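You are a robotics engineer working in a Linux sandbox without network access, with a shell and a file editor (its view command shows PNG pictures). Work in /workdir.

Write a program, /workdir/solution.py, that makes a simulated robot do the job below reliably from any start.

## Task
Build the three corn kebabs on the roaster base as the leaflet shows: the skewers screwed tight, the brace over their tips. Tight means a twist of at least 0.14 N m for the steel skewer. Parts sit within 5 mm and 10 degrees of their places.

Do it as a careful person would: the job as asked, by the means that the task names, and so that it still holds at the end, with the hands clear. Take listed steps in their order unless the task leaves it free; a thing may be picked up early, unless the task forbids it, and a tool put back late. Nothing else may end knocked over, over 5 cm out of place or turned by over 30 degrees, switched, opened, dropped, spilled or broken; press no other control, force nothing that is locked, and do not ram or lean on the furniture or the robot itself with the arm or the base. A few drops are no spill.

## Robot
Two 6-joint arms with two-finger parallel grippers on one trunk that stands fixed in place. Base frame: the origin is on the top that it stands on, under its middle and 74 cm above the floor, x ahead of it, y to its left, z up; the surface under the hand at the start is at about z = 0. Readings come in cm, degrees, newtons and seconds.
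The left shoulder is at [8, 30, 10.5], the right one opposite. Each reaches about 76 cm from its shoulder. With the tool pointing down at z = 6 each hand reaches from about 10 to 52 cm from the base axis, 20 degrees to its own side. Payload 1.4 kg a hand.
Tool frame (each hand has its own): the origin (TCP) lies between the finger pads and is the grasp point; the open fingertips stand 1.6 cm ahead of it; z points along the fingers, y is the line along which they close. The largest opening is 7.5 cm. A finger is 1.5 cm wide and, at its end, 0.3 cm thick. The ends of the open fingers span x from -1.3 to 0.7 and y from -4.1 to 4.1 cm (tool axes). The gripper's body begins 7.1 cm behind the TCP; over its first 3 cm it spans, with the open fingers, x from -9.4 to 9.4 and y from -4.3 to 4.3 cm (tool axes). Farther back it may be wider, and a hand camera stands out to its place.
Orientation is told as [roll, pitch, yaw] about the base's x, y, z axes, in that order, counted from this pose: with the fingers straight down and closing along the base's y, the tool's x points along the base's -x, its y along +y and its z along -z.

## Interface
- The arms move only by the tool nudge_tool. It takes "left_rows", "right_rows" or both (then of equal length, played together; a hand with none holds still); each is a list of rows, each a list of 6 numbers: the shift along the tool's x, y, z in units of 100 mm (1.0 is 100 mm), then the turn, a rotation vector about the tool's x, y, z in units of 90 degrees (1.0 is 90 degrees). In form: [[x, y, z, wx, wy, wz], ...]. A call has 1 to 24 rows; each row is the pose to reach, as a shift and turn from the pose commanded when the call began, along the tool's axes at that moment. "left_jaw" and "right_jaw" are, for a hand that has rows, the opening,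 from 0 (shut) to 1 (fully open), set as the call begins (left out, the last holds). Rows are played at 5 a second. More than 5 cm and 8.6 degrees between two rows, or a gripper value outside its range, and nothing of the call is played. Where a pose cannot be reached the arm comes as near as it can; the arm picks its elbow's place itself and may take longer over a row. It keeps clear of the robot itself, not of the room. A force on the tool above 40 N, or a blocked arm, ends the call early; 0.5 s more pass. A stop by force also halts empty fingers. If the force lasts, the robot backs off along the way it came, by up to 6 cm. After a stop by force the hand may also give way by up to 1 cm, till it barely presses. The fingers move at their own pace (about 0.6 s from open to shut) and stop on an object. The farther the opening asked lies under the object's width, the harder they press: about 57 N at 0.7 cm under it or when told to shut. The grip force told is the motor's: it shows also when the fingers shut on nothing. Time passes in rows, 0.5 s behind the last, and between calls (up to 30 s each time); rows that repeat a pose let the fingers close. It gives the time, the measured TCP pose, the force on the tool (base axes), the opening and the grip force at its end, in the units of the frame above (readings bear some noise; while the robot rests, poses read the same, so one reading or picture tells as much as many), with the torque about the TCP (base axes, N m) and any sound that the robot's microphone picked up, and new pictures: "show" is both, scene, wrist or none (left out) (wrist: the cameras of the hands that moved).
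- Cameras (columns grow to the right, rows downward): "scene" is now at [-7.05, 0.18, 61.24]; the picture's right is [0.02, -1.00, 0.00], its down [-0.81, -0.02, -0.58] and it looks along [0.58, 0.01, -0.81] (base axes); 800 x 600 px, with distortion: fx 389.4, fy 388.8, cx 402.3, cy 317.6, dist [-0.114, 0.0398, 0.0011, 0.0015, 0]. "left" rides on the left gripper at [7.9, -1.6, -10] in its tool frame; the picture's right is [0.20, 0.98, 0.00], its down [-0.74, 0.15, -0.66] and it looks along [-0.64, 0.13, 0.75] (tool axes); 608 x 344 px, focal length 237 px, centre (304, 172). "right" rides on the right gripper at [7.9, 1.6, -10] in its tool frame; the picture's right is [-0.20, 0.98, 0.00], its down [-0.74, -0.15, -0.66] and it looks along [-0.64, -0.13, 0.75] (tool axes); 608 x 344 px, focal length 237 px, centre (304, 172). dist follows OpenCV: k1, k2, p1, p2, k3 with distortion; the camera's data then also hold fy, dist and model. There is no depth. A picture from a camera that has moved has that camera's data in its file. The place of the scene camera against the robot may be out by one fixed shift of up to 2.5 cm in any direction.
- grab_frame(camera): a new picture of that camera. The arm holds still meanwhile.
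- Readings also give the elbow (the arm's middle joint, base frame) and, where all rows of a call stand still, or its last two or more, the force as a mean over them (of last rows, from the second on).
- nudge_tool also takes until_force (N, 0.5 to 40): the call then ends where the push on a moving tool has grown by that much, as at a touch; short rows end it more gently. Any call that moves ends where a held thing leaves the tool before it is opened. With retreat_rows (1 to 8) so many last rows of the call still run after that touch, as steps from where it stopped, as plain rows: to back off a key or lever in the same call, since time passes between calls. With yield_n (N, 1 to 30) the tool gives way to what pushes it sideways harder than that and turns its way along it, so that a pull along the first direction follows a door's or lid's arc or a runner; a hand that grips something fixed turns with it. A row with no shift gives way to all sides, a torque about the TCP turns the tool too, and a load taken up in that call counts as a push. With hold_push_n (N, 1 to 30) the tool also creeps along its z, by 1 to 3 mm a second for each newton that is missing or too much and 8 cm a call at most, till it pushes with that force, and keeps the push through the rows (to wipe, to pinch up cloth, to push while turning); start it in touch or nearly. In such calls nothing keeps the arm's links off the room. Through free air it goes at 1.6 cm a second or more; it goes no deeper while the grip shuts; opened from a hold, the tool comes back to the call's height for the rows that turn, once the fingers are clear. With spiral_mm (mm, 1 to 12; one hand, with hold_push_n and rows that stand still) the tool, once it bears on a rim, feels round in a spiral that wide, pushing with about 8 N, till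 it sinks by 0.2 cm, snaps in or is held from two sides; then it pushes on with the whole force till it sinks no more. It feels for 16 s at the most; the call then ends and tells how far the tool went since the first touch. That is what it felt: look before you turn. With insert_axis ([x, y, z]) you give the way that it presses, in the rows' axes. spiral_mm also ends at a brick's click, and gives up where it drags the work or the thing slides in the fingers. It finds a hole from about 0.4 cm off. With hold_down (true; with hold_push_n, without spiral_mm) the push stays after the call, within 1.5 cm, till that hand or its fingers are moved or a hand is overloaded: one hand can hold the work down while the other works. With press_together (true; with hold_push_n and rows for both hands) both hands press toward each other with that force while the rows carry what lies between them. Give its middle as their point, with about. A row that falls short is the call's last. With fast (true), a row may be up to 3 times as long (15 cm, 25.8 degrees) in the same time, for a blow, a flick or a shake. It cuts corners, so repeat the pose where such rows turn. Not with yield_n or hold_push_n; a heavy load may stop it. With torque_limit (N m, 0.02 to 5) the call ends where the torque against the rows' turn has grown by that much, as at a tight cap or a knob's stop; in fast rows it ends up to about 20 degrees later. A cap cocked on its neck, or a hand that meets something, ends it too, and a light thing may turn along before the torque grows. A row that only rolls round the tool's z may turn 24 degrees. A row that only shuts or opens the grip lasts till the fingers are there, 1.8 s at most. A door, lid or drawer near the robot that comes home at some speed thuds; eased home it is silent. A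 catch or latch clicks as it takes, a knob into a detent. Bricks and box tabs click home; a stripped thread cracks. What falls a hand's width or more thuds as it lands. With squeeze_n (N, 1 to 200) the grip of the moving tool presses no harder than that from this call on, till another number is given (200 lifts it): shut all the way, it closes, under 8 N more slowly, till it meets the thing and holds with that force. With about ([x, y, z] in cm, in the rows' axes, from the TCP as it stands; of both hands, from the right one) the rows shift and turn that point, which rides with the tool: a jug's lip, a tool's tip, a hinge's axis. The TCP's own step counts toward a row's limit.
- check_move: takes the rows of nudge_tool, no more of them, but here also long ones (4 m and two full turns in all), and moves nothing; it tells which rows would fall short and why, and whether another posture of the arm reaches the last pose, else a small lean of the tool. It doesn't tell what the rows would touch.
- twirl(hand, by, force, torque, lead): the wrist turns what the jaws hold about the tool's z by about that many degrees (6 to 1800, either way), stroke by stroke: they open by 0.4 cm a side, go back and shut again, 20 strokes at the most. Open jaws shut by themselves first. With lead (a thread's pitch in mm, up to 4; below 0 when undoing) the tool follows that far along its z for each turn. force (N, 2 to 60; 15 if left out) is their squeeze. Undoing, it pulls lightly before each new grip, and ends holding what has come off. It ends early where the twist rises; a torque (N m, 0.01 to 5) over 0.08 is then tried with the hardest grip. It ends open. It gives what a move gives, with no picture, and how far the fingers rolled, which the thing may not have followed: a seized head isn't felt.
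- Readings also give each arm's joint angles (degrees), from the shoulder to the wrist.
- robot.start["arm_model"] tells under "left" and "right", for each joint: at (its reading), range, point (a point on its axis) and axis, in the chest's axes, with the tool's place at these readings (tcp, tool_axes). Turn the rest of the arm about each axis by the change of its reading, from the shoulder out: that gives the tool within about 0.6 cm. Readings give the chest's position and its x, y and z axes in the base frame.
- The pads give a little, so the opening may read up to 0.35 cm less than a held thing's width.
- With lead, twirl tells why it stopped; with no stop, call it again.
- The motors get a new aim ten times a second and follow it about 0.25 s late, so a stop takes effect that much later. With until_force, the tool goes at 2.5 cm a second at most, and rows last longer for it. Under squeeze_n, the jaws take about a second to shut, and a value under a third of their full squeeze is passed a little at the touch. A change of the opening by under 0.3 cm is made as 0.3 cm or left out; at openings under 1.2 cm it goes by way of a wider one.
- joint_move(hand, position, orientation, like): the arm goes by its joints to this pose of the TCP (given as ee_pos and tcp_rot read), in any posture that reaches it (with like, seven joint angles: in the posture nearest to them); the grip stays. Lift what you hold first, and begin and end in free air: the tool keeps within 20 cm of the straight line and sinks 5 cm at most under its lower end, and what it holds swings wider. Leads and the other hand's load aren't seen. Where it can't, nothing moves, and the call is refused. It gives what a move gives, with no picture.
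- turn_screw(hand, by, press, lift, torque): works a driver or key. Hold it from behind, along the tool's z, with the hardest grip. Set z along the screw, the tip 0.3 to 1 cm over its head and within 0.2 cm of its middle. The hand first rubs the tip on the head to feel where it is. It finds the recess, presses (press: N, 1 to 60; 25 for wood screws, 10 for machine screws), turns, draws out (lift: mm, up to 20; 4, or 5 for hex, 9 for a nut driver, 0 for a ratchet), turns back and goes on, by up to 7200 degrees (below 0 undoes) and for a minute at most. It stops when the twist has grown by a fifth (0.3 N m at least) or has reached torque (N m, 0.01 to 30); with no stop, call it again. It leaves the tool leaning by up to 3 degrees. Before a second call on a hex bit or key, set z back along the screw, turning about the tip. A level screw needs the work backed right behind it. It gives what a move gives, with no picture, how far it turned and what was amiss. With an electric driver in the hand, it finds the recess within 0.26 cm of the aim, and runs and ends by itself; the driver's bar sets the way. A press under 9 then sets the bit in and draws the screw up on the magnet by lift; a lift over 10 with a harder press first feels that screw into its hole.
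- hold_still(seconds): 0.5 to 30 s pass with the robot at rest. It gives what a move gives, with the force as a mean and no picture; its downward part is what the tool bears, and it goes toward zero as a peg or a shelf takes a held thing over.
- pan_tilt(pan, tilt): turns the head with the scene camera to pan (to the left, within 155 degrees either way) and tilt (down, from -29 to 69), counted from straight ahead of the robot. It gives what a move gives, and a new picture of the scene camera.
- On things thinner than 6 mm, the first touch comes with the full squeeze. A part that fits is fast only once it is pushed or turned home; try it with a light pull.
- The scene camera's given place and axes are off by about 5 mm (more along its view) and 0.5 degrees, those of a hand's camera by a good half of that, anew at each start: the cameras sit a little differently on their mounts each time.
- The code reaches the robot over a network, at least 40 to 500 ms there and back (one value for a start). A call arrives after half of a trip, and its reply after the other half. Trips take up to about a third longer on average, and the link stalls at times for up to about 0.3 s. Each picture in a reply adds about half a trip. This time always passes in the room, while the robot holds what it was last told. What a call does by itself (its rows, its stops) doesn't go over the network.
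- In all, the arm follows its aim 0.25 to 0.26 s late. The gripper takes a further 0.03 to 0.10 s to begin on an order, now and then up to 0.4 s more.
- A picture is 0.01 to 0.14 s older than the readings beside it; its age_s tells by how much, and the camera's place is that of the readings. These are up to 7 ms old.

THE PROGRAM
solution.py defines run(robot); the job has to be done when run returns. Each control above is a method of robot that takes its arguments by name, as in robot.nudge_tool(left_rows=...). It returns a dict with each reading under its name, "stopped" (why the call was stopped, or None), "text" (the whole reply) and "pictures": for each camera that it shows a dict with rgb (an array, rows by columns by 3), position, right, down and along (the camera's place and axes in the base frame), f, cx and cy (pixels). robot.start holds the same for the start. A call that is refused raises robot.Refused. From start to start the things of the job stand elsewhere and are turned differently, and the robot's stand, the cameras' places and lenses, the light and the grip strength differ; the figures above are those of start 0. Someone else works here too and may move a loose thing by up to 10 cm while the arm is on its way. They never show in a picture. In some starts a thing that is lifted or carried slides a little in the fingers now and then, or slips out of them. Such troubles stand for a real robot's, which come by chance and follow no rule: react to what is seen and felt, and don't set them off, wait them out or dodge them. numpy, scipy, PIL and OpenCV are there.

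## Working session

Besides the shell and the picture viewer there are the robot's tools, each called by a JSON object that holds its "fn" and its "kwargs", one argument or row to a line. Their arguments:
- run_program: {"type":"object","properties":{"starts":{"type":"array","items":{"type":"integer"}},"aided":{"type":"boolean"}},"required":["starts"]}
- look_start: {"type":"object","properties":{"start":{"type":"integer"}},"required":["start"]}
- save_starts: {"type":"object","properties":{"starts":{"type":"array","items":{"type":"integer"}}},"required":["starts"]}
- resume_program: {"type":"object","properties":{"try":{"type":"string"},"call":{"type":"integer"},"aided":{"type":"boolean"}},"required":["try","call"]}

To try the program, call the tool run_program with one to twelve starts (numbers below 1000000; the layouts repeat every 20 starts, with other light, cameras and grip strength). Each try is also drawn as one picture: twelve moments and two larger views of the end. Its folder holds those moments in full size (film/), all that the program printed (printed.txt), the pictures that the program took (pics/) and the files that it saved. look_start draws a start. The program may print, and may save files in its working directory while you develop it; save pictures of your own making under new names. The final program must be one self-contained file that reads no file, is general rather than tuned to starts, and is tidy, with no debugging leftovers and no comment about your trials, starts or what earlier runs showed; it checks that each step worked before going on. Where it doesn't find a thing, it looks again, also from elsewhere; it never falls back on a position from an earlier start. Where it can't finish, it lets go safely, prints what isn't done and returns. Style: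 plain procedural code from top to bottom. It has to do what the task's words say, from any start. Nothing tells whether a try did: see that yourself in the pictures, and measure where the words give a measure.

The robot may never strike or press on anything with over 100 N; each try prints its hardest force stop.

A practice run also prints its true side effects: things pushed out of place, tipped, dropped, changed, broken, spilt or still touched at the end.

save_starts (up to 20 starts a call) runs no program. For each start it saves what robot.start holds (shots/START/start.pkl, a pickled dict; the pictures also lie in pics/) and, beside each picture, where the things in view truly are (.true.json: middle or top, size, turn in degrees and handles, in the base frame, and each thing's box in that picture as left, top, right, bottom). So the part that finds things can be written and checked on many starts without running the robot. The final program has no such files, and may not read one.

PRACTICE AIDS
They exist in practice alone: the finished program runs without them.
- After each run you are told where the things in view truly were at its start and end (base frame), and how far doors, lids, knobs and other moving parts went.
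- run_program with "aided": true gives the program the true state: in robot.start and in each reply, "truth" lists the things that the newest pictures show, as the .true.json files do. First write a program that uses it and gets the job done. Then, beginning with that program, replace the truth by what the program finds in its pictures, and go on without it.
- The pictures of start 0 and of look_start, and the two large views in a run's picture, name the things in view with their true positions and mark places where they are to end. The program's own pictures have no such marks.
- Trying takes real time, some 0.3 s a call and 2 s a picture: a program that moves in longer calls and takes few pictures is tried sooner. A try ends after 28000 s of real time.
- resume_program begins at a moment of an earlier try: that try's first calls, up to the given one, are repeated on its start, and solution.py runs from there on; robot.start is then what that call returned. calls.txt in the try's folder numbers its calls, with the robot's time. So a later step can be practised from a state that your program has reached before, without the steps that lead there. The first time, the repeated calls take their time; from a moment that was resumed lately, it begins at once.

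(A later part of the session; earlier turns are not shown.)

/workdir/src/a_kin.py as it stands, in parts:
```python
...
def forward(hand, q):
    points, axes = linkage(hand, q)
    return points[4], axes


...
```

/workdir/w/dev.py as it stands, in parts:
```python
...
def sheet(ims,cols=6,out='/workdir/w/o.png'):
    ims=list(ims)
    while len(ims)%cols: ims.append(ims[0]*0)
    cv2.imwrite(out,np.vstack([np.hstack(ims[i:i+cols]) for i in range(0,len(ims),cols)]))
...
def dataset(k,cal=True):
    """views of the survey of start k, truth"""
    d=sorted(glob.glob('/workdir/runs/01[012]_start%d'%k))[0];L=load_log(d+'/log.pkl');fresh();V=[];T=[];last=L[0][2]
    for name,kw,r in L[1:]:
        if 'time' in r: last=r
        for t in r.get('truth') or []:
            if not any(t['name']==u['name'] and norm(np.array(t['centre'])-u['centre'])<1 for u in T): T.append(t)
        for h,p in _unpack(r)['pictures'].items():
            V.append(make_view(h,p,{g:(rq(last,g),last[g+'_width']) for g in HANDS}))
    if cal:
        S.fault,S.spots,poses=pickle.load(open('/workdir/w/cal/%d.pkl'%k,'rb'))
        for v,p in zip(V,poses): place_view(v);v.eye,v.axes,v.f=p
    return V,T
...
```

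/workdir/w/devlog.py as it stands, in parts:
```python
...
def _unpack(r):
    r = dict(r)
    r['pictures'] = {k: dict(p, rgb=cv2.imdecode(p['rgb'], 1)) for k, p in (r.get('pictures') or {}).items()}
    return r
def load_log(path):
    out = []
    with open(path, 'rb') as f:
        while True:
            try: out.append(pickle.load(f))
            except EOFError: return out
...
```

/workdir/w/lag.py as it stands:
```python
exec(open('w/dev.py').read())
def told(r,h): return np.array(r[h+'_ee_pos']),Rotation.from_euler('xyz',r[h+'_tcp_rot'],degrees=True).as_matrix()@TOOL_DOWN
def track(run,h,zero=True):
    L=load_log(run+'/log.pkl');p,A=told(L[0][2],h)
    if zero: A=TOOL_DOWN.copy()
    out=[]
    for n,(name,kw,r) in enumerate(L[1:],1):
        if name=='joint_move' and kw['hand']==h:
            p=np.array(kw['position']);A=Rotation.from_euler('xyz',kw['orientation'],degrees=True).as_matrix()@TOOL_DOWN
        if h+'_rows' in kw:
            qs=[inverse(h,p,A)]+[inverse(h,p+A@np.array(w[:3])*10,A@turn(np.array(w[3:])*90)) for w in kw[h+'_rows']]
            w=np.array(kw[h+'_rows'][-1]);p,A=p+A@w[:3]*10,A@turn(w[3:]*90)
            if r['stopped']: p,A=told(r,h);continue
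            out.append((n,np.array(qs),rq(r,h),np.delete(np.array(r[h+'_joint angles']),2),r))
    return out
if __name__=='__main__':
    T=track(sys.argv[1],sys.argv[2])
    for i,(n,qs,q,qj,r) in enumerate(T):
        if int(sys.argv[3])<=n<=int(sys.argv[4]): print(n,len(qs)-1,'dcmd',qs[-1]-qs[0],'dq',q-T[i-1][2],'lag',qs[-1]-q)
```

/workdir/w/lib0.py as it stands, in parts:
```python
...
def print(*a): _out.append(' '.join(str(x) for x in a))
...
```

```bash
cd /workdir && cat > w/lag2.py <<'EOF'
__name__='x';exec(open('w/lag.py').read())
Ts=[track('runs/014_start%d'%k,'right') for k in (0,5,9)]
def show(a,b,title,j=None):
    print(title)
    for i in range(a,b):
        s=''
        for T in Ts:
            n,qs,q,qj,r=T[i];q0=T[1][1][-1]
            s+=' | '+' '.join('%5.2f'%v for v in (qs[-1]-q if j is None else q-q0))
        print('%3d %2d'%(n,len(qs)-1),('%5.2f'%(qs[-1]-q0)[j] if j is not None else '%5.2f'%forward('right',qs[-1])[0][2]),s)
show(1,9,'still')
for j in range(6): show(9+15*j,24+15*j,'joint %d'%j,j)
show(99,len(Ts[0]),'descent lag')
EOF
python3 w/lag2.py
```

```text
still
  3  1 19.00  |  0.04  0.17 -0.07 -0.30 -0.32 -0.20 | -0.03 -0.56  0.52 -0.26 -0.09  0.03 |  0.11 -0.29  0.19  0.00 -0.41 -0.01
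  4  1 19.00  |  0.04  0.27 -0.22 -0.14 -0.32 -0.20 | -0.02 -0.55  0.50 -0.25 -0.09  0.02 |  0.06 -0.29  0.20 -0.00 -0.28  0.04
  5  1 19.00  |  0.04  0.27 -0.19 -0.17 -0.32 -0.20 | -0.02 -0.55  0.50 -0.25 -0.09  0.02 |  0.07 -0.28  0.18  0.00 -0.29  0.02
  6  1 19.00  |  0.03  0.23 -0.15 -0.18 -0.32 -0.20 | -0.02 -0.55  0.50 -0.25 -0.09  0.02 |  0.06 -0.26  0.16  0.01 -0.28  0.03
  7  1 19.00  |  0.03  0.23 -0.15 -0.18 -0.32 -0.20 | -0.03 -0.62  0.60 -0.38 -0.09  0.03 |  0.06 -0.26  0.16  0.01 -0.28  0.03
  8  1 19.00  |  0.03  0.23 -0.13 -0.20 -0.32 -0.20 | -0.03 -0.62  0.60 -0.38 -0.09  0.03 |  0.06 -0.25  0.13  0.03 -0.28  0.03
  9  1 19.00  |  0.03  0.23 -0.13 -0.20 -0.32 -0.20 | -0.03 -0.62  0.60 -0.38 -0.09  0.03 |  0.06 -0.25  0.13  0.03 -0.28  0.03
 10  1 19.00  |  0.02  0.21 -0.11 -0.20 -0.31 -0.19 | -0.03 -0.62  0.60 -0.38 -0.09  0.03 |  0.06 -0.25  0.13  0.03 -0.28  0.03
joint 0
 11  1  0.30  |  0.07 -0.11  0.11  0.19  0.22  0.02 |  0.23  0.44 -0.17  0.13 -0.11 -0.03 |  0.01  0.27 -0.10  0.03  0.30 -0.01
 12  1  0.60  |  0.37 -0.12  0.19  0.12  0.17  0.11 |  0.43  0.01  0.26 -0.17 -0.06  0.06 |  0.46  0.23 -0.06  0.03  0.12 -0.14
 13  1  0.90  |  0.74 -0.09  0.03  0.16  0.18 -0.04 |  0.79  0.03  0.14  0.13 -0.09  0.01 |  0.94  0.27 -0.07 -0.09  0.03 -0.12
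 14  1  1.20  |  0.97 -0.06 -0.03  0.18  0.32  0.03 |  1.17 -0.06  0.30 -0.04 -0.18 -0.15 |  1.15  0.10  0.08 -0.19 -0.07 -0.13
 15  1  1.50  |  1.31 -0.01 -0.13  0.24  0.24 -0.10 |  1.44 -0.04  0.11  0.03 -0.02 -0.04 |  1.33  0.19  0.02 -0.11 -0.01 -0.02
 16  1  1.80  |  1.60  0.09 -0.24  0.24  0.25 -0.09 |  1.74 -0.08  0.18  0.00 -0.02 -0.03 |  1.49  0.13  0.07 -0.10  0.11  0.01
 17  1  1.50  |  1.48  0.09 -0.26  0.26  0.21  0.02 |  1.63 -0.05  0.12  0.03 -0.11 -0.02 |  1.47  0.15  0.04 -0.09 -0.03 -0.06
 18  1  1.20  |  1.19  0.05 -0.21  0.25  0.31  0.18 |  1.37  0.04 -0.24  0.19  0.02  0.03 |  1.26  0.19 -0.03 -0.06 -0.03 -0.05
 19  1  0.90  |  0.96  0.11 -0.25  0.24  0.27 -0.06 |  1.21  0.09 -0.23  0.14 -0.16 -0.10 |  1.13  0.22 -0.06 -0.05 -0.07 -0.12
 20  1  0.60  |  0.74  0.13 -0.28  0.25  0.18 -0.03 |  0.80  0.05 -0.17  0.13 -0.10  0.00 |  0.72  0.19  0.02 -0.11 -0.01 -0.02
 21  1  0.30  |  0.30  0.12 -0.27  0.25  0.25  0.08 |  0.50  0.15 -0.28  0.23 -0.10 -0.00 |  0.73  0.21 -0.05 -0.06 -0.11 -0.20
 22  1  0.00  |  0.13  0.12 -0.29  0.27  0.18 -0.03 |  0.21  0.13 -0.19  0.16 -0.05  0.08 |  0.26  0.27 -0.19  0.02 -0.03 -0.05
 23  1 -0.30  | -0.22  0.12 -0.23  0.20  0.16 -0.07 | -0.15  0.10 -0.16  0.15 -0.02  0.13 |  0.05  0.31 -0.20 -0.01 -0.07 -0.13
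 24  1 -0.60  | -0.60  0.10 -0.20  0.20  0.20 -0.00 | -0.31  0.18 -0.29  0.22 -0.19  0.01 | -0.22  0.21 -0.05 -0.06 -0.09 -0.16
 25  1  0.00  | -0.29  0.11 -0.26  0.24  0.20 -0.01 | -0.04  0.14 -0.25  0.21 -0.13 -0.05 | -0.00  0.19  0.02 -0.11 -0.10 -0.17
joint 1
 26  1  0.30  | -0.35  0.15 -0.17  0.11  0.23  0.05 | -0.04  0.12 -0.12  0.00 -0.13 -0.05 |  0.02  0.26  0.15 -0.21 -0.11 -0.19
 27  1  0.60  | -0.03  0.02  0.23 -0.05 -0.13 -0.06 | -0.04  0.59 -0.11  0.13 -0.12 -0.06 | -0.16  0.31  0.37 -0.38  0.09 -0.21
 28  1  0.90  | -0.01  0.69  0.17  0.04 -0.13 -0.08 | -0.03  0.55  0.03 -0.08 -0.13 -0.07 |  0.05  0.87  0.09 -0.15 -0.01 -0.22
 29  1  1.20  | -0.11  0.62  0.36 -0.38 -0.13 -0.08 | -0.04  0.99  0.04 -0.03 -0.11 -0.06 |  0.03  0.88  0.07 -0.15 -0.00 -0.21
 30  1  1.50  | -0.00  1.07  0.21 -0.18 -0.13 -0.10 | -0.02  1.11  0.07 -0.08 -0.07  0.01 |  0.06  1.07  0.10 -0.06 -0.11 -0.24
 31  1  1.80  |  0.04  1.40  0.26 -0.16 -0.10 -0.05 | -0.02  1.39  0.15 -0.24 -0.12 -0.08 |  0.14  1.44  0.10 -0.04 -0.09 -0.23
 32  1  1.50  |  0.02  1.46  0.14  0.01 -0.13 -0.12 | -0.03  1.45  0.10 -0.14 -0.06  0.01 |  0.18  1.45  0.11 -0.06 -0.11 -0.26
 33  1  1.20  | -0.05  1.41 -0.60  0.59 -0.10 -0.06 |  0.02  1.40  0.13 -0.13 -0.19 -0.03 |  0.13  1.42 -0.17  0.15 -0.09 -0.22
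 34  1  0.90  | -0.13  1.21 -0.39  0.18  0.03  0.02 | -0.17  1.38  0.07 -0.04  0.11 -0.04 |  0.17  1.42 -0.38  0.26 -0.21 -0.25
 35  1  0.60  | -0.08  1.06 -0.39  0.23  0.00 -0.03 | -0.03  1.02  0.01  0.07 -0.02 -0.07 | -0.00  1.14 -0.35  0.11 -0.08 -0.18
 36  1  0.30  | -0.10  0.48 -0.16  0.07  0.00 -0.01 | -0.03  0.84  0.04  0.02 -0.02 -0.07 | -0.02  0.66 -0.03 -0.13 -0.13 -0.25
 37  1  0.00  | -0.06  0.57 -0.28  0.31 -0.01 -0.04 | -0.12  0.45  0.01  0.03  0.02  0.02 |  0.00  0.47  0.04 -0.01 -0.09 -0.18
 38  1 -0.30  | -0.09  0.41 -0.25  0.24  0.00 -0.01 | -0.02  0.11 -0.05  0.04  0.01  0.02 | -0.01  0.28 -0.15  0.18 -0.14 -0.26
 39  1 -0.60  | -0.08  0.05 -0.39  0.34 -0.01 -0.02 |  0.03 -0.30  0.05 -0.04 -0.07 -0.11 | -0.14  0.19 -0.50  0.40  0.17  0.12
 40  1  0.00  | -0.05  0.04 -0.32  0.18 -0.03 -0.04 | -0.04 -0.29  0.19 -0.20 -0.03 -0.05 |  0.01  0.21 -0.46  0.25 -0.00 -0.01
joint 2
 41  1  0.30  | -0.01  0.02  0.24 -0.06 -0.04 -0.08 | -0.08 -0.06  0.26 -0.00 -0.01 -0.02 |  0.14  0.12  0.66 -0.29  0.04  0.05
 42  1  0.60  | -0.05 -0.03  0.39 -0.16 -0.02 -0.04 | -0.25 -0.12  0.69 -0.17  0.13  0.04 |  0.04  0.08  1.00 -0.49  0.04  0.05
 43  1  0.90  |  0.02  0.10  0.32  0.08  0.05  0.07 | -0.20 -0.03  0.88 -0.15 -0.04 -0.09 | -0.06 -0.06  1.39 -0.53  0.04  0.04
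 44  1  1.20  | -0.06  0.08  0.52 -0.00  0.04  0.04 | -0.04 -0.07  1.40 -0.23 -0.01 -0.06 | -0.13  0.02  1.39 -0.31  0.28  0.10
 45  1  1.50  | -0.00  0.12  1.20 -0.02  0.07  0.08 | -0.23 -0.06  1.94 -0.38  0.08  0.10 |  0.03 -0.11  1.76 -0.45 -0.05  0.05
 46  1  1.80  | -0.10  0.13  1.54  0.33  0.08  0.07 | -0.03 -0.16  2.10 -0.44  0.04  0.02 |  0.02 -0.11  1.98 -0.47  0.16  0.06
 47  1  1.50  | -0.14  0.09  1.66 -0.15  0.05  0.03 | -0.08 -0.06  1.97 -0.32  0.06  0.06 | -0.07 -0.03  1.76 -0.13  0.21  0.14
 48  1  1.20  | -0.08  0.08  1.22  0.10  0.06  0.06 | -0.04 -0.12  1.36  0.07  0.04  0.02 |  0.11  0.11  1.34  0.05 -0.04  0.06
 49  1  0.90  |  0.04  0.08  1.19  0.04 -0.15  0.04 | -0.00  0.15  0.83  0.22  0.02 -0.01 | -0.04 -0.07  1.44 -0.28  0.04  0.02
 50  1  0.60  |  0.02  0.09  1.14 -0.13 -0.09 -0.02 | -0.01  0.09  0.73 -0.12  0.02  0.00 | -0.11  0.00  0.87  0.03  0.07  0.09
 51  1  0.30  |  0.06  0.12  0.63 -0.05 -0.07  0.03 | -0.04  0.10  0.46 -0.06 -0.02 -0.06 |  0.00 -0.04  0.89 -0.15  0.01 -0.01
 52  1 -0.00  | -0.08 -0.04  0.54 -0.30 -0.06  0.06 | -0.05  0.15  0.11 -0.05 -0.02 -0.05 |  0.01 -0.01  0.15  0.16  0.00 -0.01
 53  1 -0.30  |  0.04  0.06 -0.15 -0.11 -0.12 -0.03 | -0.10  0.21 -0.05  0.03  0.00 -0.00 |  0.09 -0.10 -0.08  0.08 -0.10  0.01
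 54  1 -0.60  | -0.19  0.17 -0.86  0.29 -0.06  0.08 | -0.08  0.16 -0.19  0.03 -0.01 -0.01 | -0.01 -0.05 -0.38  0.13  0.00  0.01
 55  1 -0.00  |  0.02  0.03  0.68 -0.41 -0.10 -0.02 | -0.06  0.08 -0.08 -0.01 -0.02 -0.03 |  0.01 -0.14  0.31 -0.36 -0.11 -0.00
joint 3
 56  1  0.30  |  0.12  0.03  0.70 -0.32 -0.15 -0.10 | -0.07  0.03  0.21  0.06 -0.01 -0.03 | -0.08 -0.13  0.32  0.01  0.10 -0.02
 57  1  0.60  |  0.09 -0.10  0.82 -0.32 -0.14 -0.08 |  0.03  0.00  0.37  0.13 -0.01 -0.03 | -0.11 -0.15  0.32  0.03  0.11  0.01
 58  1  0.90  |  0.10  0.05  0.50  0.35 -0.13 -0.10 |  0.03 -0.06  0.30  0.76  0.00 -0.03 | -0.09 -0.10  0.24  0.56  0.00 -0.02
 59  1  1.20  |  0.03 -0.06  0.76  0.40 -0.10 -0.03 | -0.03 -0.11  0.38  0.72  0.03  0.02 | -0.09 -0.13  0.49  0.54  0.06  0.07
 60  1  1.50  |  0.07  0.01  0.52  0.88 -0.11 -0.07 | -0.08  0.02  0.13  1.55  0.02 -0.03 |  0.00 -0.13  0.52  1.20 -0.08 -0.02
 61  1  1.80  | -0.16 -0.02  0.49  1.24  0.05  0.04 | -0.01 -0.10  0.25  1.44  0.03 -0.01 |  0.00 -0.17  0.62  1.15 -0.08 -0.02
 62  1  1.50  |  0.06 -0.04  0.21  1.43 -0.01 -0.07 |  0.07  0.01  0.14  1.55 -0.11 -0.08 |  0.01 -0.08  0.50  1.27 -0.03  0.06
 63  1  1.20  |  0.12 -0.06  0.22  1.35 -0.23 -0.12 |  0.10 -0.09  0.51  0.78 -0.13 -0.10 |  0.11 -0.09  0.32  0.97  0.02 -0.02
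 64  1  0.90  |  0.04 -0.03  0.25  0.98 -0.10 -0.05 |  0.01 -0.01 -0.03  1.04  0.01 -0.02 |  0.02 -0.09  0.21  1.08  0.01 -0.03
 65  1  0.60  |  0.10 -0.07  0.29  0.89 -0.13 -0.10 | -0.06  0.07 -0.08  1.01  0.05  0.05 |  0.11 -0.03  0.11  0.93 -0.24 -0.10
 66  1  0.30  |  0.14 -0.03  0.17  0.55 -0.16 -0.13 | -0.13 -0.05  0.18  0.38 -0.03 -0.06 |  0.05  0.01  0.02  0.57 -0.12 -0.05
 67  1  0.00  |  0.04 -0.13  0.33  0.01 -0.02 -0.04 |  0.03  0.05 -0.03  0.38 -0.06 -0.12 | -0.02  0.03 -0.01  0.57 -0.13 -0.08
 68  1 -0.30  |  0.08 -0.07  0.18  0.09 -0.04 -0.07 | -0.02  0.04 -0.00 -0.04 -0.04 -0.07 | -0.07 -0.04  0.16 -0.01 -0.16 -0.11
 69  1 -0.60  | -0.08 -0.07  0.24 -0.57 -0.02 -0.01 |  0.06 -0.06  0.17 -0.61 -0.09 -0.13 | -0.04 -0.08  0.12 -0.24 -0.09 -0.14
 70  1  0.00  |  0.08 -0.06  0.39 -0.33 -0.14 -0.07 |  0.13 -0.09  0.40 -0.40 -0.22 -0.03 |  0.03 -0.08  0.30 -0.42 -0.17 -0.11
joint 4
 71  1  0.30  |  0.08 -0.06  0.39 -0.33 -0.14 -0.07 |  0.07 -0.10  0.11  0.09  0.07 -0.06 | -0.05 -0.12  0.43 -0.11  0.03 -0.13
 72  1  0.60  |  0.00 -0.04  0.39 -0.45  0.35  0.09 |  0.05 -0.14  0.31 -0.28  0.37  0.13 |  0.09 -0.16  0.44 -0.18  0.31 -0.17
 73  1  0.90  | -0.10 -0.05  0.42 -0.49  0.80  0.00 | -0.14 -0.12  0.35 -0.34  0.82  0.04 |  0.12 -0.03  0.28 -0.05  0.34 -0.11
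 74  1  1.20  |  0.01 -0.05  0.40 -0.46  0.74 -0.10 |  0.14 -0.17  0.42 -0.37  0.68 -0.03 |  0.09 -0.13  0.42 -0.30  0.75 -0.08
 75  1  1.50  | -0.03 -0.04  0.35 -0.43  1.41  0.03 |  0.08 -0.11  0.32 -0.33  1.16 -0.07 |  0.04 -0.06  0.31 -0.17  1.38 -0.03
 76  1  1.80  |  0.08  0.02  0.29 -0.33  1.41  0.02 |  0.15 -0.07  0.29 -0.25  1.77 -0.05 |  0.15 -0.13  0.14 -0.04  1.37 -0.04
 77  1  1.50  | -0.08 -0.07  0.38 -0.33  1.44  0.07 | -0.09 -0.16  0.39 -0.35  1.84  0.08 |  0.03 -0.10  0.07  0.01  1.39 -0.02
 78  1  1.20  | -0.13 -0.07  0.40 -0.35  1.46  0.11 |  0.01 -0.15  0.39 -0.36  1.40  0.17 | -0.14 -0.12  0.16 -0.06  1.37 -0.05
 79  1  0.90  | -0.20 -0.04  0.15  0.07  1.30  0.17 | -0.06 -0.14  0.38 -0.35  1.43  0.23 | -0.03 -0.03  0.08  0.03  1.12  0.02
 80  1  0.60  | -0.01 -0.07  0.20 -0.14  0.45 -0.08 |  0.04 -0.02  0.04  0.07  0.63  0.05 | -0.03 -0.06  0.14 -0.18  0.76  0.11
 81  1  0.30  | -0.10 -0.02  0.40 -0.19  0.56  0.09 |  0.10 -0.02  0.05  0.07  0.65  0.09 |  0.06 -0.06  0.21 -0.05  0.37 -0.05
 82  1  0.00  | -0.10 -0.04  0.41 -0.28  0.45  0.09 | -0.06 -0.00  0.09  0.02  0.03  0.05 | -0.15 -0.06  0.13  0.02  0.38 -0.05
 83  1 -0.30  | -0.06 -0.08  0.43 -0.25 -0.17  0.05 | -0.09  0.00  0.08  0.02  0.04  0.07 |  0.01 -0.12  0.22 -0.09 -0.10 -0.01
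 84  1 -0.60  | -0.04 -0.08  0.44 -0.25 -0.18  0.03 |  0.07 -0.04  0.15 -0.01 -0.53  0.11 | -0.15 -0.10  0.21 -0.11  0.03  0.22
 85  1  0.00  |  0.07 -0.05  0.42 -0.27 -0.23 -0.06 | -0.12 -0.13  0.26 -0.23 -0.24  0.11 |  0.07 -0.07  0.15  0.03 -0.03  0.11
joint 5
 86  1  0.30  |  0.04 -0.10  0.35 -0.25 -0.07  0.40 |  0.06 -0.16  0.47 -0.31 -0.13  0.29 |  0.07 -0.07  0.12  0.05 -0.03  0.11
 87  1  0.60  | -0.04 -0.02  0.22 -0.10 -0.08  0.38 |  0.01 -0.14  0.43 -0.28 -0.15  0.25 | -0.08 -0.01  0.08  0.12  0.19  0.50
 88  1  0.90  | -0.05 -0.00  0.21 -0.10  0.03  0.74 | -0.03 -0.14  0.42 -0.29 -0.08  0.55 | -0.07  0.00  0.09  0.10  0.19  0.49
 89  1  1.20  | -0.13  0.01  0.19 -0.10  0.21  1.06 | -0.06 -0.12  0.40 -0.29 -0.02  0.83 |  0.12 -0.10  0.40 -0.30  0.09  0.85
 90  1  1.50  |  0.12 -0.08  0.29 -0.22 -0.26  1.29 | -0.07 -0.06  0.29 -0.14  0.04  1.10 |  0.14 -0.12  0.40 -0.29 -0.22  1.18
 91  1  1.80  | -0.00  0.01  0.20 -0.12 -0.00  1.56 |  0.01 -0.17  0.45 -0.39 -0.00  1.38 |  0.11 -0.14  0.42 -0.30 -0.16  1.29
 92  1  1.50  |  0.02  0.01  0.17 -0.09 -0.11  1.54 | -0.03 -0.09  0.34 -0.26 -0.03  1.33 |  0.11 -0.14  0.42 -0.30 -0.16  1.29
 93  1  1.20  |  0.02  0.01  0.17 -0.09 -0.11  1.54 | -0.03 -0.09  0.34 -0.26 -0.03  1.33 |  0.10 -0.07  0.32 -0.26 -0.10  1.21
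 94  1  0.90  |  0.09 -0.10  0.35 -0.26 -0.15  1.13 |  0.01 -0.07  0.32 -0.26 -0.11  1.03 |  0.06 -0.09  0.32 -0.24 -0.08  1.25
 95  1  0.60  |  0.12 -0.11  0.58 -0.47 -0.16  0.76 |  0.06 -0.08  0.33 -0.26 -0.13  0.99 |  0.10 -0.10  0.30 -0.21 -0.30  0.87
 96  1  0.30  |  0.11 -0.10  0.52 -0.42 -0.21  0.68 | -0.03  0.02  0.12  0.06 -0.03  0.64 | -0.11 -0.09  0.30 -0.21  0.11  0.70
 97  1 -0.00  |  0.06 -0.14  0.55 -0.51 -0.08  0.38 | -0.15 -0.08  0.19 -0.22 -0.03  0.30 | -0.10 -0.10  0.33 -0.23  0.15  0.61
 98  1 -0.30  |  0.08  0.06  0.01  0.23 -0.14 -0.07 | -0.06 -0.09  0.31 -0.31 -0.02  0.31 |  0.01 -0.11  0.34 -0.23 -0.05  0.25
 99  1 -0.60  |  0.09 -0.03  0.22 -0.08 -0.19 -0.51 | -0.00 -0.09  0.23 -0.05 -0.05 -0.43 |  0.07 -0.15  0.47 -0.42  0.01 -0.15
100  1 -0.00  |  0.02 -0.02  0.23 -0.10 -0.01 -0.19 | -0.04 -0.08  0.30 -0.12  0.07 -0.05 | -0.04 -0.14  0.52 -0.49  0.02 -0.14
descent lag
101  1 19.00  | -0.01  0.04 -0.24  0.11  0.00  0.18 |  0.05  0.10 -0.32  0.12 -0.08  0.04 |  0.04  0.14 -0.52  0.49 -0.02  0.14
102  1 18.75  |  0.09 -0.04  0.29 -0.35 -0.04  0.10 |  0.05 -0.02  0.08 -0.16 -0.08  0.04 |  0.09 -0.03 -0.08  0.11  0.01  0.18
103  1 18.50  | -0.04 -0.22  0.41 -0.49  0.06  0.12 |  0.03 -0.21  0.23 -0.41 -0.07  0.06 |  0.05 -0.10 -0.13 -0.07 -0.03  0.13
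104  1 18.25  |  0.03 -0.24 -0.03 -0.23  0.07  0.15 |  0.02 -0.30  0.22 -0.42 -0.07  0.07 |  0.06 -0.05 -0.15 -0.11 -0.03  0.13
105  1 18.00  |  0.06 -0.23 -0.05 -0.03  0.02  0.04 | -0.03 -0.33  0.38 -0.45 -0.04  0.12 | -0.01 -0.17 -0.12 -0.10 -0.00  0.19
106  1 17.75  |  0.06 -0.37  0.23 -0.36  0.01  0.04 |  0.09 -0.35  0.14 -0.29 -0.10  0.01 |  0.04  0.04 -0.39  0.05 -0.02  0.14
107  1 17.50  |  0.07 -0.40  0.33 -0.44  0.00  0.03 |  0.01 -0.41  0.32 -0.31 -0.11 -0.01 |  0.01  0.03 -0.33 -0.00 -0.01  0.16
108  1 17.25  |  0.05 -0.45  0.38 -0.53  0.01  0.05 |  0.05 -0.45  0.37 -0.42 -0.08  0.05 |  0.06  0.13 -0.65  0.22  0.01  0.21
109  1 17.00  |  0.06 -0.39  0.14 -0.25  0.01  0.04 |  0.02 -0.53  0.29 -0.36 -0.07  0.08 |  0.03  0.06 -0.69  0.24 -0.02  0.15
110  1 17.00  |  0.07 -0.37  0.12 -0.25  0.00  0.03 |  0.02 -0.53  0.29 -0.36 -0.07  0.08 |  0.03  0.06 -0.69  0.24 -0.02  0.15
111  1 17.25  |  0.04 -0.24 -0.33  0.07  0.02  0.05 |  0.03 -0.40 -0.43  0.23 -0.07  0.07 |  0.08  0.07 -0.97  0.49  0.00  0.20
112  1 17.50  |  0.05 -0.21 -0.29  0.10  0.02  0.05 |  0.09 -0.28 -0.60  0.39 -0.10  0.02 |  0.03  0.21 -1.06  0.75  0.03  0.23
113  1 17.75  |  0.06 -0.19  0.07  0.02  0.02  0.03 |  0.06 -0.32 -0.30  0.22 -0.09  0.04 |  0.12  0.23 -1.05  0.72 -0.01  0.15
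114  1 18.00  | -0.00 -0.05 -0.01  0.06  0.00  0.00 |  0.08 -0.14 -0.43  0.38 -0.09  0.02 | -0.09  0.34 -0.95  0.70 -0.01  0.16
115  1 18.25  | -0.02  0.13 -0.19  0.16  0.01  0.02 |  0.08 -0.02 -0.64  0.36 -0.14 -0.07 |  0.10  0.43 -0.90  0.67  0.01  0.17
116  1 18.50  |  0.02  0.21 -0.44  0.33  0.04  0.06 |  0.10 -0.00 -0.29  0.19 -0.15 -0.08 |  0.08  0.49 -0.89  0.70  0.01  0.18
117  1 18.75  |  0.23  0.33 -0.52  0.29 -0.16 -0.11 |  0.11  0.14 -0.37  0.24 -0.10 -0.01 |  0.07  0.54 -0.93  0.69  0.02  0.19
118  1 19.00  | -0.04  0.31 -0.58  0.27 -0.03 -0.05 |  0.11  0.25 -0.28  0.14 -0.10 -0.01 |  0.09  0.52 -0.93  0.71 -0.04  0.10
119  1 19.00  |  0.03  0.26 -0.45  0.19 -0.02 -0.03 |  0.11  0.23 -0.26  0.14 -0.15 -0.10 |  0.07  0.50 -0.91  0.71 -0.03  0.11
120  1 18.50  |  0.07  0.05  0.22 -0.27  0.01  0.02 |  0.06  0.08  0.22 -0.20 -0.13 -0.05 |  0.05  0.29  0.14 -0.04  0.03  0.21
121  1 18.00  |  0.06 -0.12  0.28 -0.36  0.02  0.03 |  0.14 -0.24  0.26 -0.41 -0.12 -0.03 | -0.02  0.03 -0.17 -0.16  0.00  0.19
122  1 17.50  |  0.00 -0.35  0.52 -0.57 -0.01 -0.00 |  0.07 -0.24  0.18 -0.34 -0.14 -0.06 |  0.02  0.23 -0.58  0.06 -0.02  0.16
123  1 17.00  | -0.01 -0.26  0.28 -0.53 -0.00  0.01 |  0.07 -0.20  0.10 -0.40 -0.14 -0.06 |  0.16  0.11 -0.36 -0.06 -0.03  0.13
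124  1 17.00  |  0.01 -0.29  0.32 -0.53 -0.01 -0.01 |  0.09 -0.18  0.08 -0.39 -0.15 -0.07 |  0.06  0.09 -0.36 -0.04  0.01  0.21
125  1 17.50  |  0.09 -0.10 -0.65  0.35 -0.00  0.01 |  0.03 -0.07 -0.45  0.13 -0.12 -0.02 |  0.13  0.24 -1.14  0.70 -0.02  0.15
126  1 18.00  |  0.07  0.08 -0.21  0.24 -0.03 -0.06 |  0.06  0.11 -0.45  0.35 -0.13 -0.05 |  0.03  0.41 -1.18  0.88 -0.01  0.15
127  1 18.50  | -0.01  0.21 -0.16  0.15  0.01  0.01 |  0.10  0.29 -0.51  0.33 -0.15 -0.09 | -0.01  0.64 -1.22  0.98  0.01  0.18
128  1 19.00  |  0.07  0.19 -0.41  0.42 -0.03 -0.06 |  0.01  0.44 -0.55  0.31 -0.15 -0.10 | -0.07  0.72 -1.12  0.70  0.04  0.23
129  2 17.00  |  0.13 -0.55  0.61 -0.56 -0.12 -0.19 |  0.16 -0.19  0.03 -0.24 -0.14 -0.05 | -0.02 -0.06  0.08 -0.32  0.01  0.20
130  2 15.00  |  0.23 -0.45  0.14 -0.19 -0.12 -0.20 | -0.07 -0.38  0.39 -0.41  0.03  0.06 |  0.00 -0.25  0.23 -0.28  0.04  0.26
131  2 17.00  |  0.17 -0.02 -0.39  0.41 -0.14 -0.23 |  0.05  0.12 -0.72  0.51 -0.13 -0.05 | -0.06  0.19 -0.53  0.44  0.03  0.22
132  2 19.00  |  0.28  0.64 -0.87  0.33 -0.14 -0.24 |  0.13  0.59 -0.89  0.50 -0.11 -0.03 | -0.01  0.47 -0.49  0.42  0.01  0.18
133  5 17.00  |  0.09 -0.29  0.30 -0.31 -0.10 -0.17 | -0.00 -0.26  0.17 -0.30 -0.00  0.01 | -0.01 -0.10  0.14 -0.24 -0.00  0.18
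134  5 15.00  |  0.07 -0.54  0.57 -0.53 -0.14 -0.23 | -0.08 -0.19  0.12 -0.33  0.03  0.07 |  0.04 -0.38  0.48 -0.40  0.02  0.23
135  5 17.00  |  0.14 -0.03 -0.17  0.20 -0.12 -0.20 |  0.08  0.17 -0.49  0.22 -0.14 -0.07 |  0.11  0.09 -0.25  0.26 -0.00  0.16
136  5 19.00  |  0.08  0.39 -0.63  0.44 -0.09 -0.16 |  0.05  0.46 -0.86  0.50 -0.17 -0.13 |  0.04  0.41 -0.73  0.62  0.03  0.22
137 10 17.00  |  0.19 -0.29  0.21 -0.11 -0.10 -0.16 | -0.01 -0.30  0.22 -0.22  0.00  0.01 | -0.07 -0.06 -0.19  0.04  0.08  0.32
138 10 15.00  |  0.13 -0.29  0.09 -0.30 -0.07 -0.11 |  0.01 -0.28  0.14 -0.26 -0.01 -0.00 | -0.07  0.01 -0.25  0.14  0.08  0.32
139 10 17.00  |  0.14  0.26 -0.16 -0.00 -0.07 -0.12 |  0.04  0.10 -0.58  0.28 -0.02 -0.03 | -0.01  0.37 -0.81  0.54  0.01  0.18
140 10 19.00  |  0.10  0.23 -0.40  0.27 -0.10 -0.17 |  0.00  0.19 -0.31  0.22 -0.05 -0.09 |  0.16  0.44 -0.65  0.51 -0.03  0.12
141 20 17.00  |  0.26 -0.23  0.17 -0.34 -0.19 -0.14 |  0.04 -0.29  0.38 -0.29 -0.02 -0.04 |  0.02 -0.04 -0.33  0.16  0.04  0.25
142 20 15.00  |  0.10 -0.21  0.33 -0.52 -0.06 -0.09 | -0.02 -0.14  0.05 -0.30  0.00  0.02 |  0.01 -0.11  0.01 -0.10  0.04  0.25
143 20 17.00  |  0.14  0.12 -0.34  0.23 -0.17 -0.12 |  0.02  0.26 -0.69  0.44 -0.01 -0.02 |  0.03  0.41 -0.89  0.68  0.04  0.23
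144 20 19.00  |  0.20  0.41 -0.99  0.49 -0.20 -0.17 | -0.04  0.30 -0.50  0.40 -0.03 -0.05 |  0.03  0.36 -0.61  0.54 -0.01  0.14
```

```bash
cd /workdir
cat > w/pic.py <<'EOF'
# pic.py RUN scale cols n n n ... : montage of logged pictures
exec(open('/workdir/w/dev.py').read())
d=glob.glob('/workdir/runs/'+sys.argv[1])[0];L=load_log(d+'/log.pkl');s=float(sys.argv[2]);ims=[]
for n in sys.argv[4:]:
    for h,p in _unpack(L[int(n)][2])['pictures'].items():
        im=cv2.resize(p['rgb'][...,::-1],(int(608*s),int(344*s)),interpolation=cv2.INTER_CUBIC);cv2.putText(im,n,(3,15),0,.6,(0,0,255),2);ims.append(im)
sheet(ims,int(sys.argv[3]))
EOF
python3 w/pic.py 013_start0 1.5 2 73 79 91 192 && cp w/o.png w/o0.png && python3 w/pic.py 013_start2 1.5 2 83 85
```

```text
(no output)
```

View /workdir/w/o0.png

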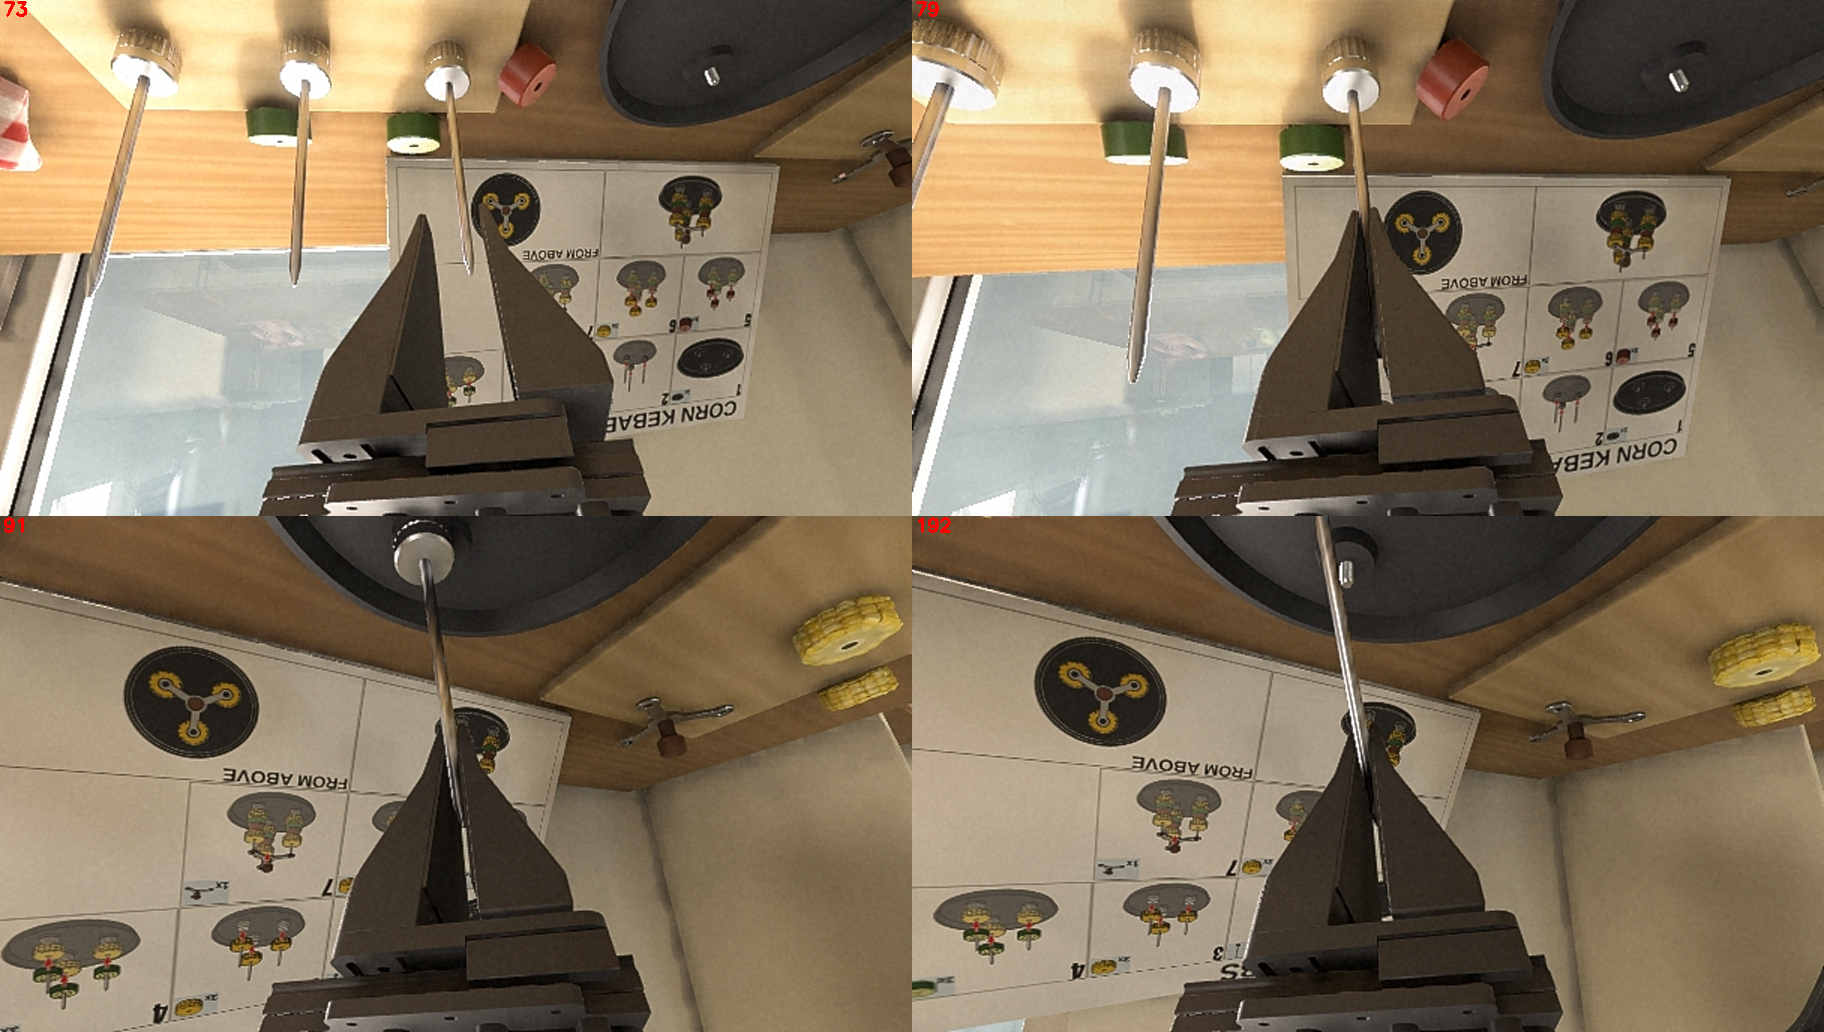

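View /workdir/w/o.png

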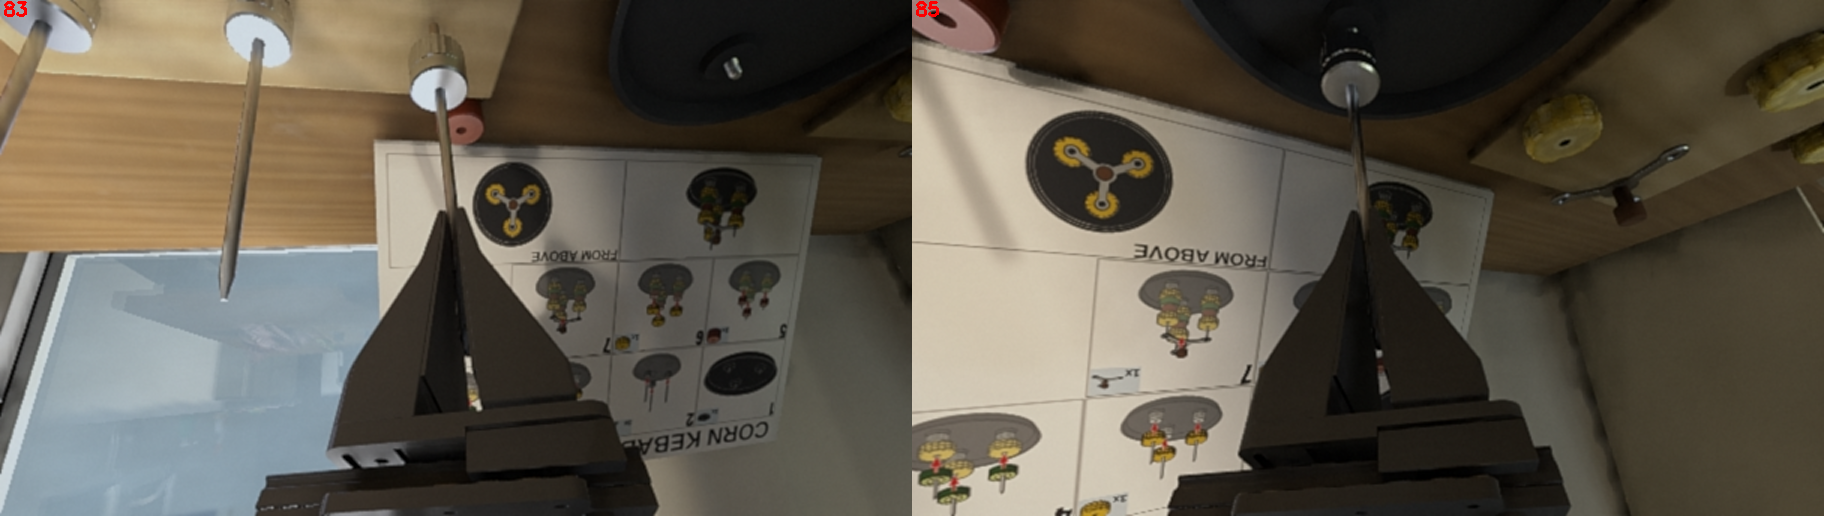

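```bash
cd /workdir && cat > w/pic.py <<'EOF'
# pic.py RUN scale cols [x0,y0,x1,y1] n n n ... : montage of logged pictures
exec(open('/workdir/w/dev.py').read())
d=glob.glob('/workdir/runs/'+sys.argv[1])[0];L=load_log(d+'/log.pkl');s=float(sys.argv[2]);ims=[];a=sys.argv[4:];c=(0,0,608,344)
if ',' in a[0]: c=eval(a.pop(0))
for n in a:
    for h,p in _unpack(L[int(n)][2])['pictures'].items():
        im=p['rgb'][c[1]:c[3],c[0]:c[2],::-1] if h!='scene' else p['rgb'][...,::-1]
        im=cv2.resize(im,(int((c[2]-c[0])*s),int((c[3]-c[1])*s)),interpolation=cv2.INTER_CUBIC);cv2.putText(im,n,(3,15),0,.6,(0,0,255),2);ims.append(im)
sheet(ims,int(sys.argv[3]))
EOF
python3 w/pic.py 013_start0 2 7 230,0,360,240 79 81 84 91 98 105 113 115 122 134 144 153 163 175; grep "^  #" runs/013_start0/out.txt | sed -n 38,75p | cut -c1-200
```

```text
(no output)
```

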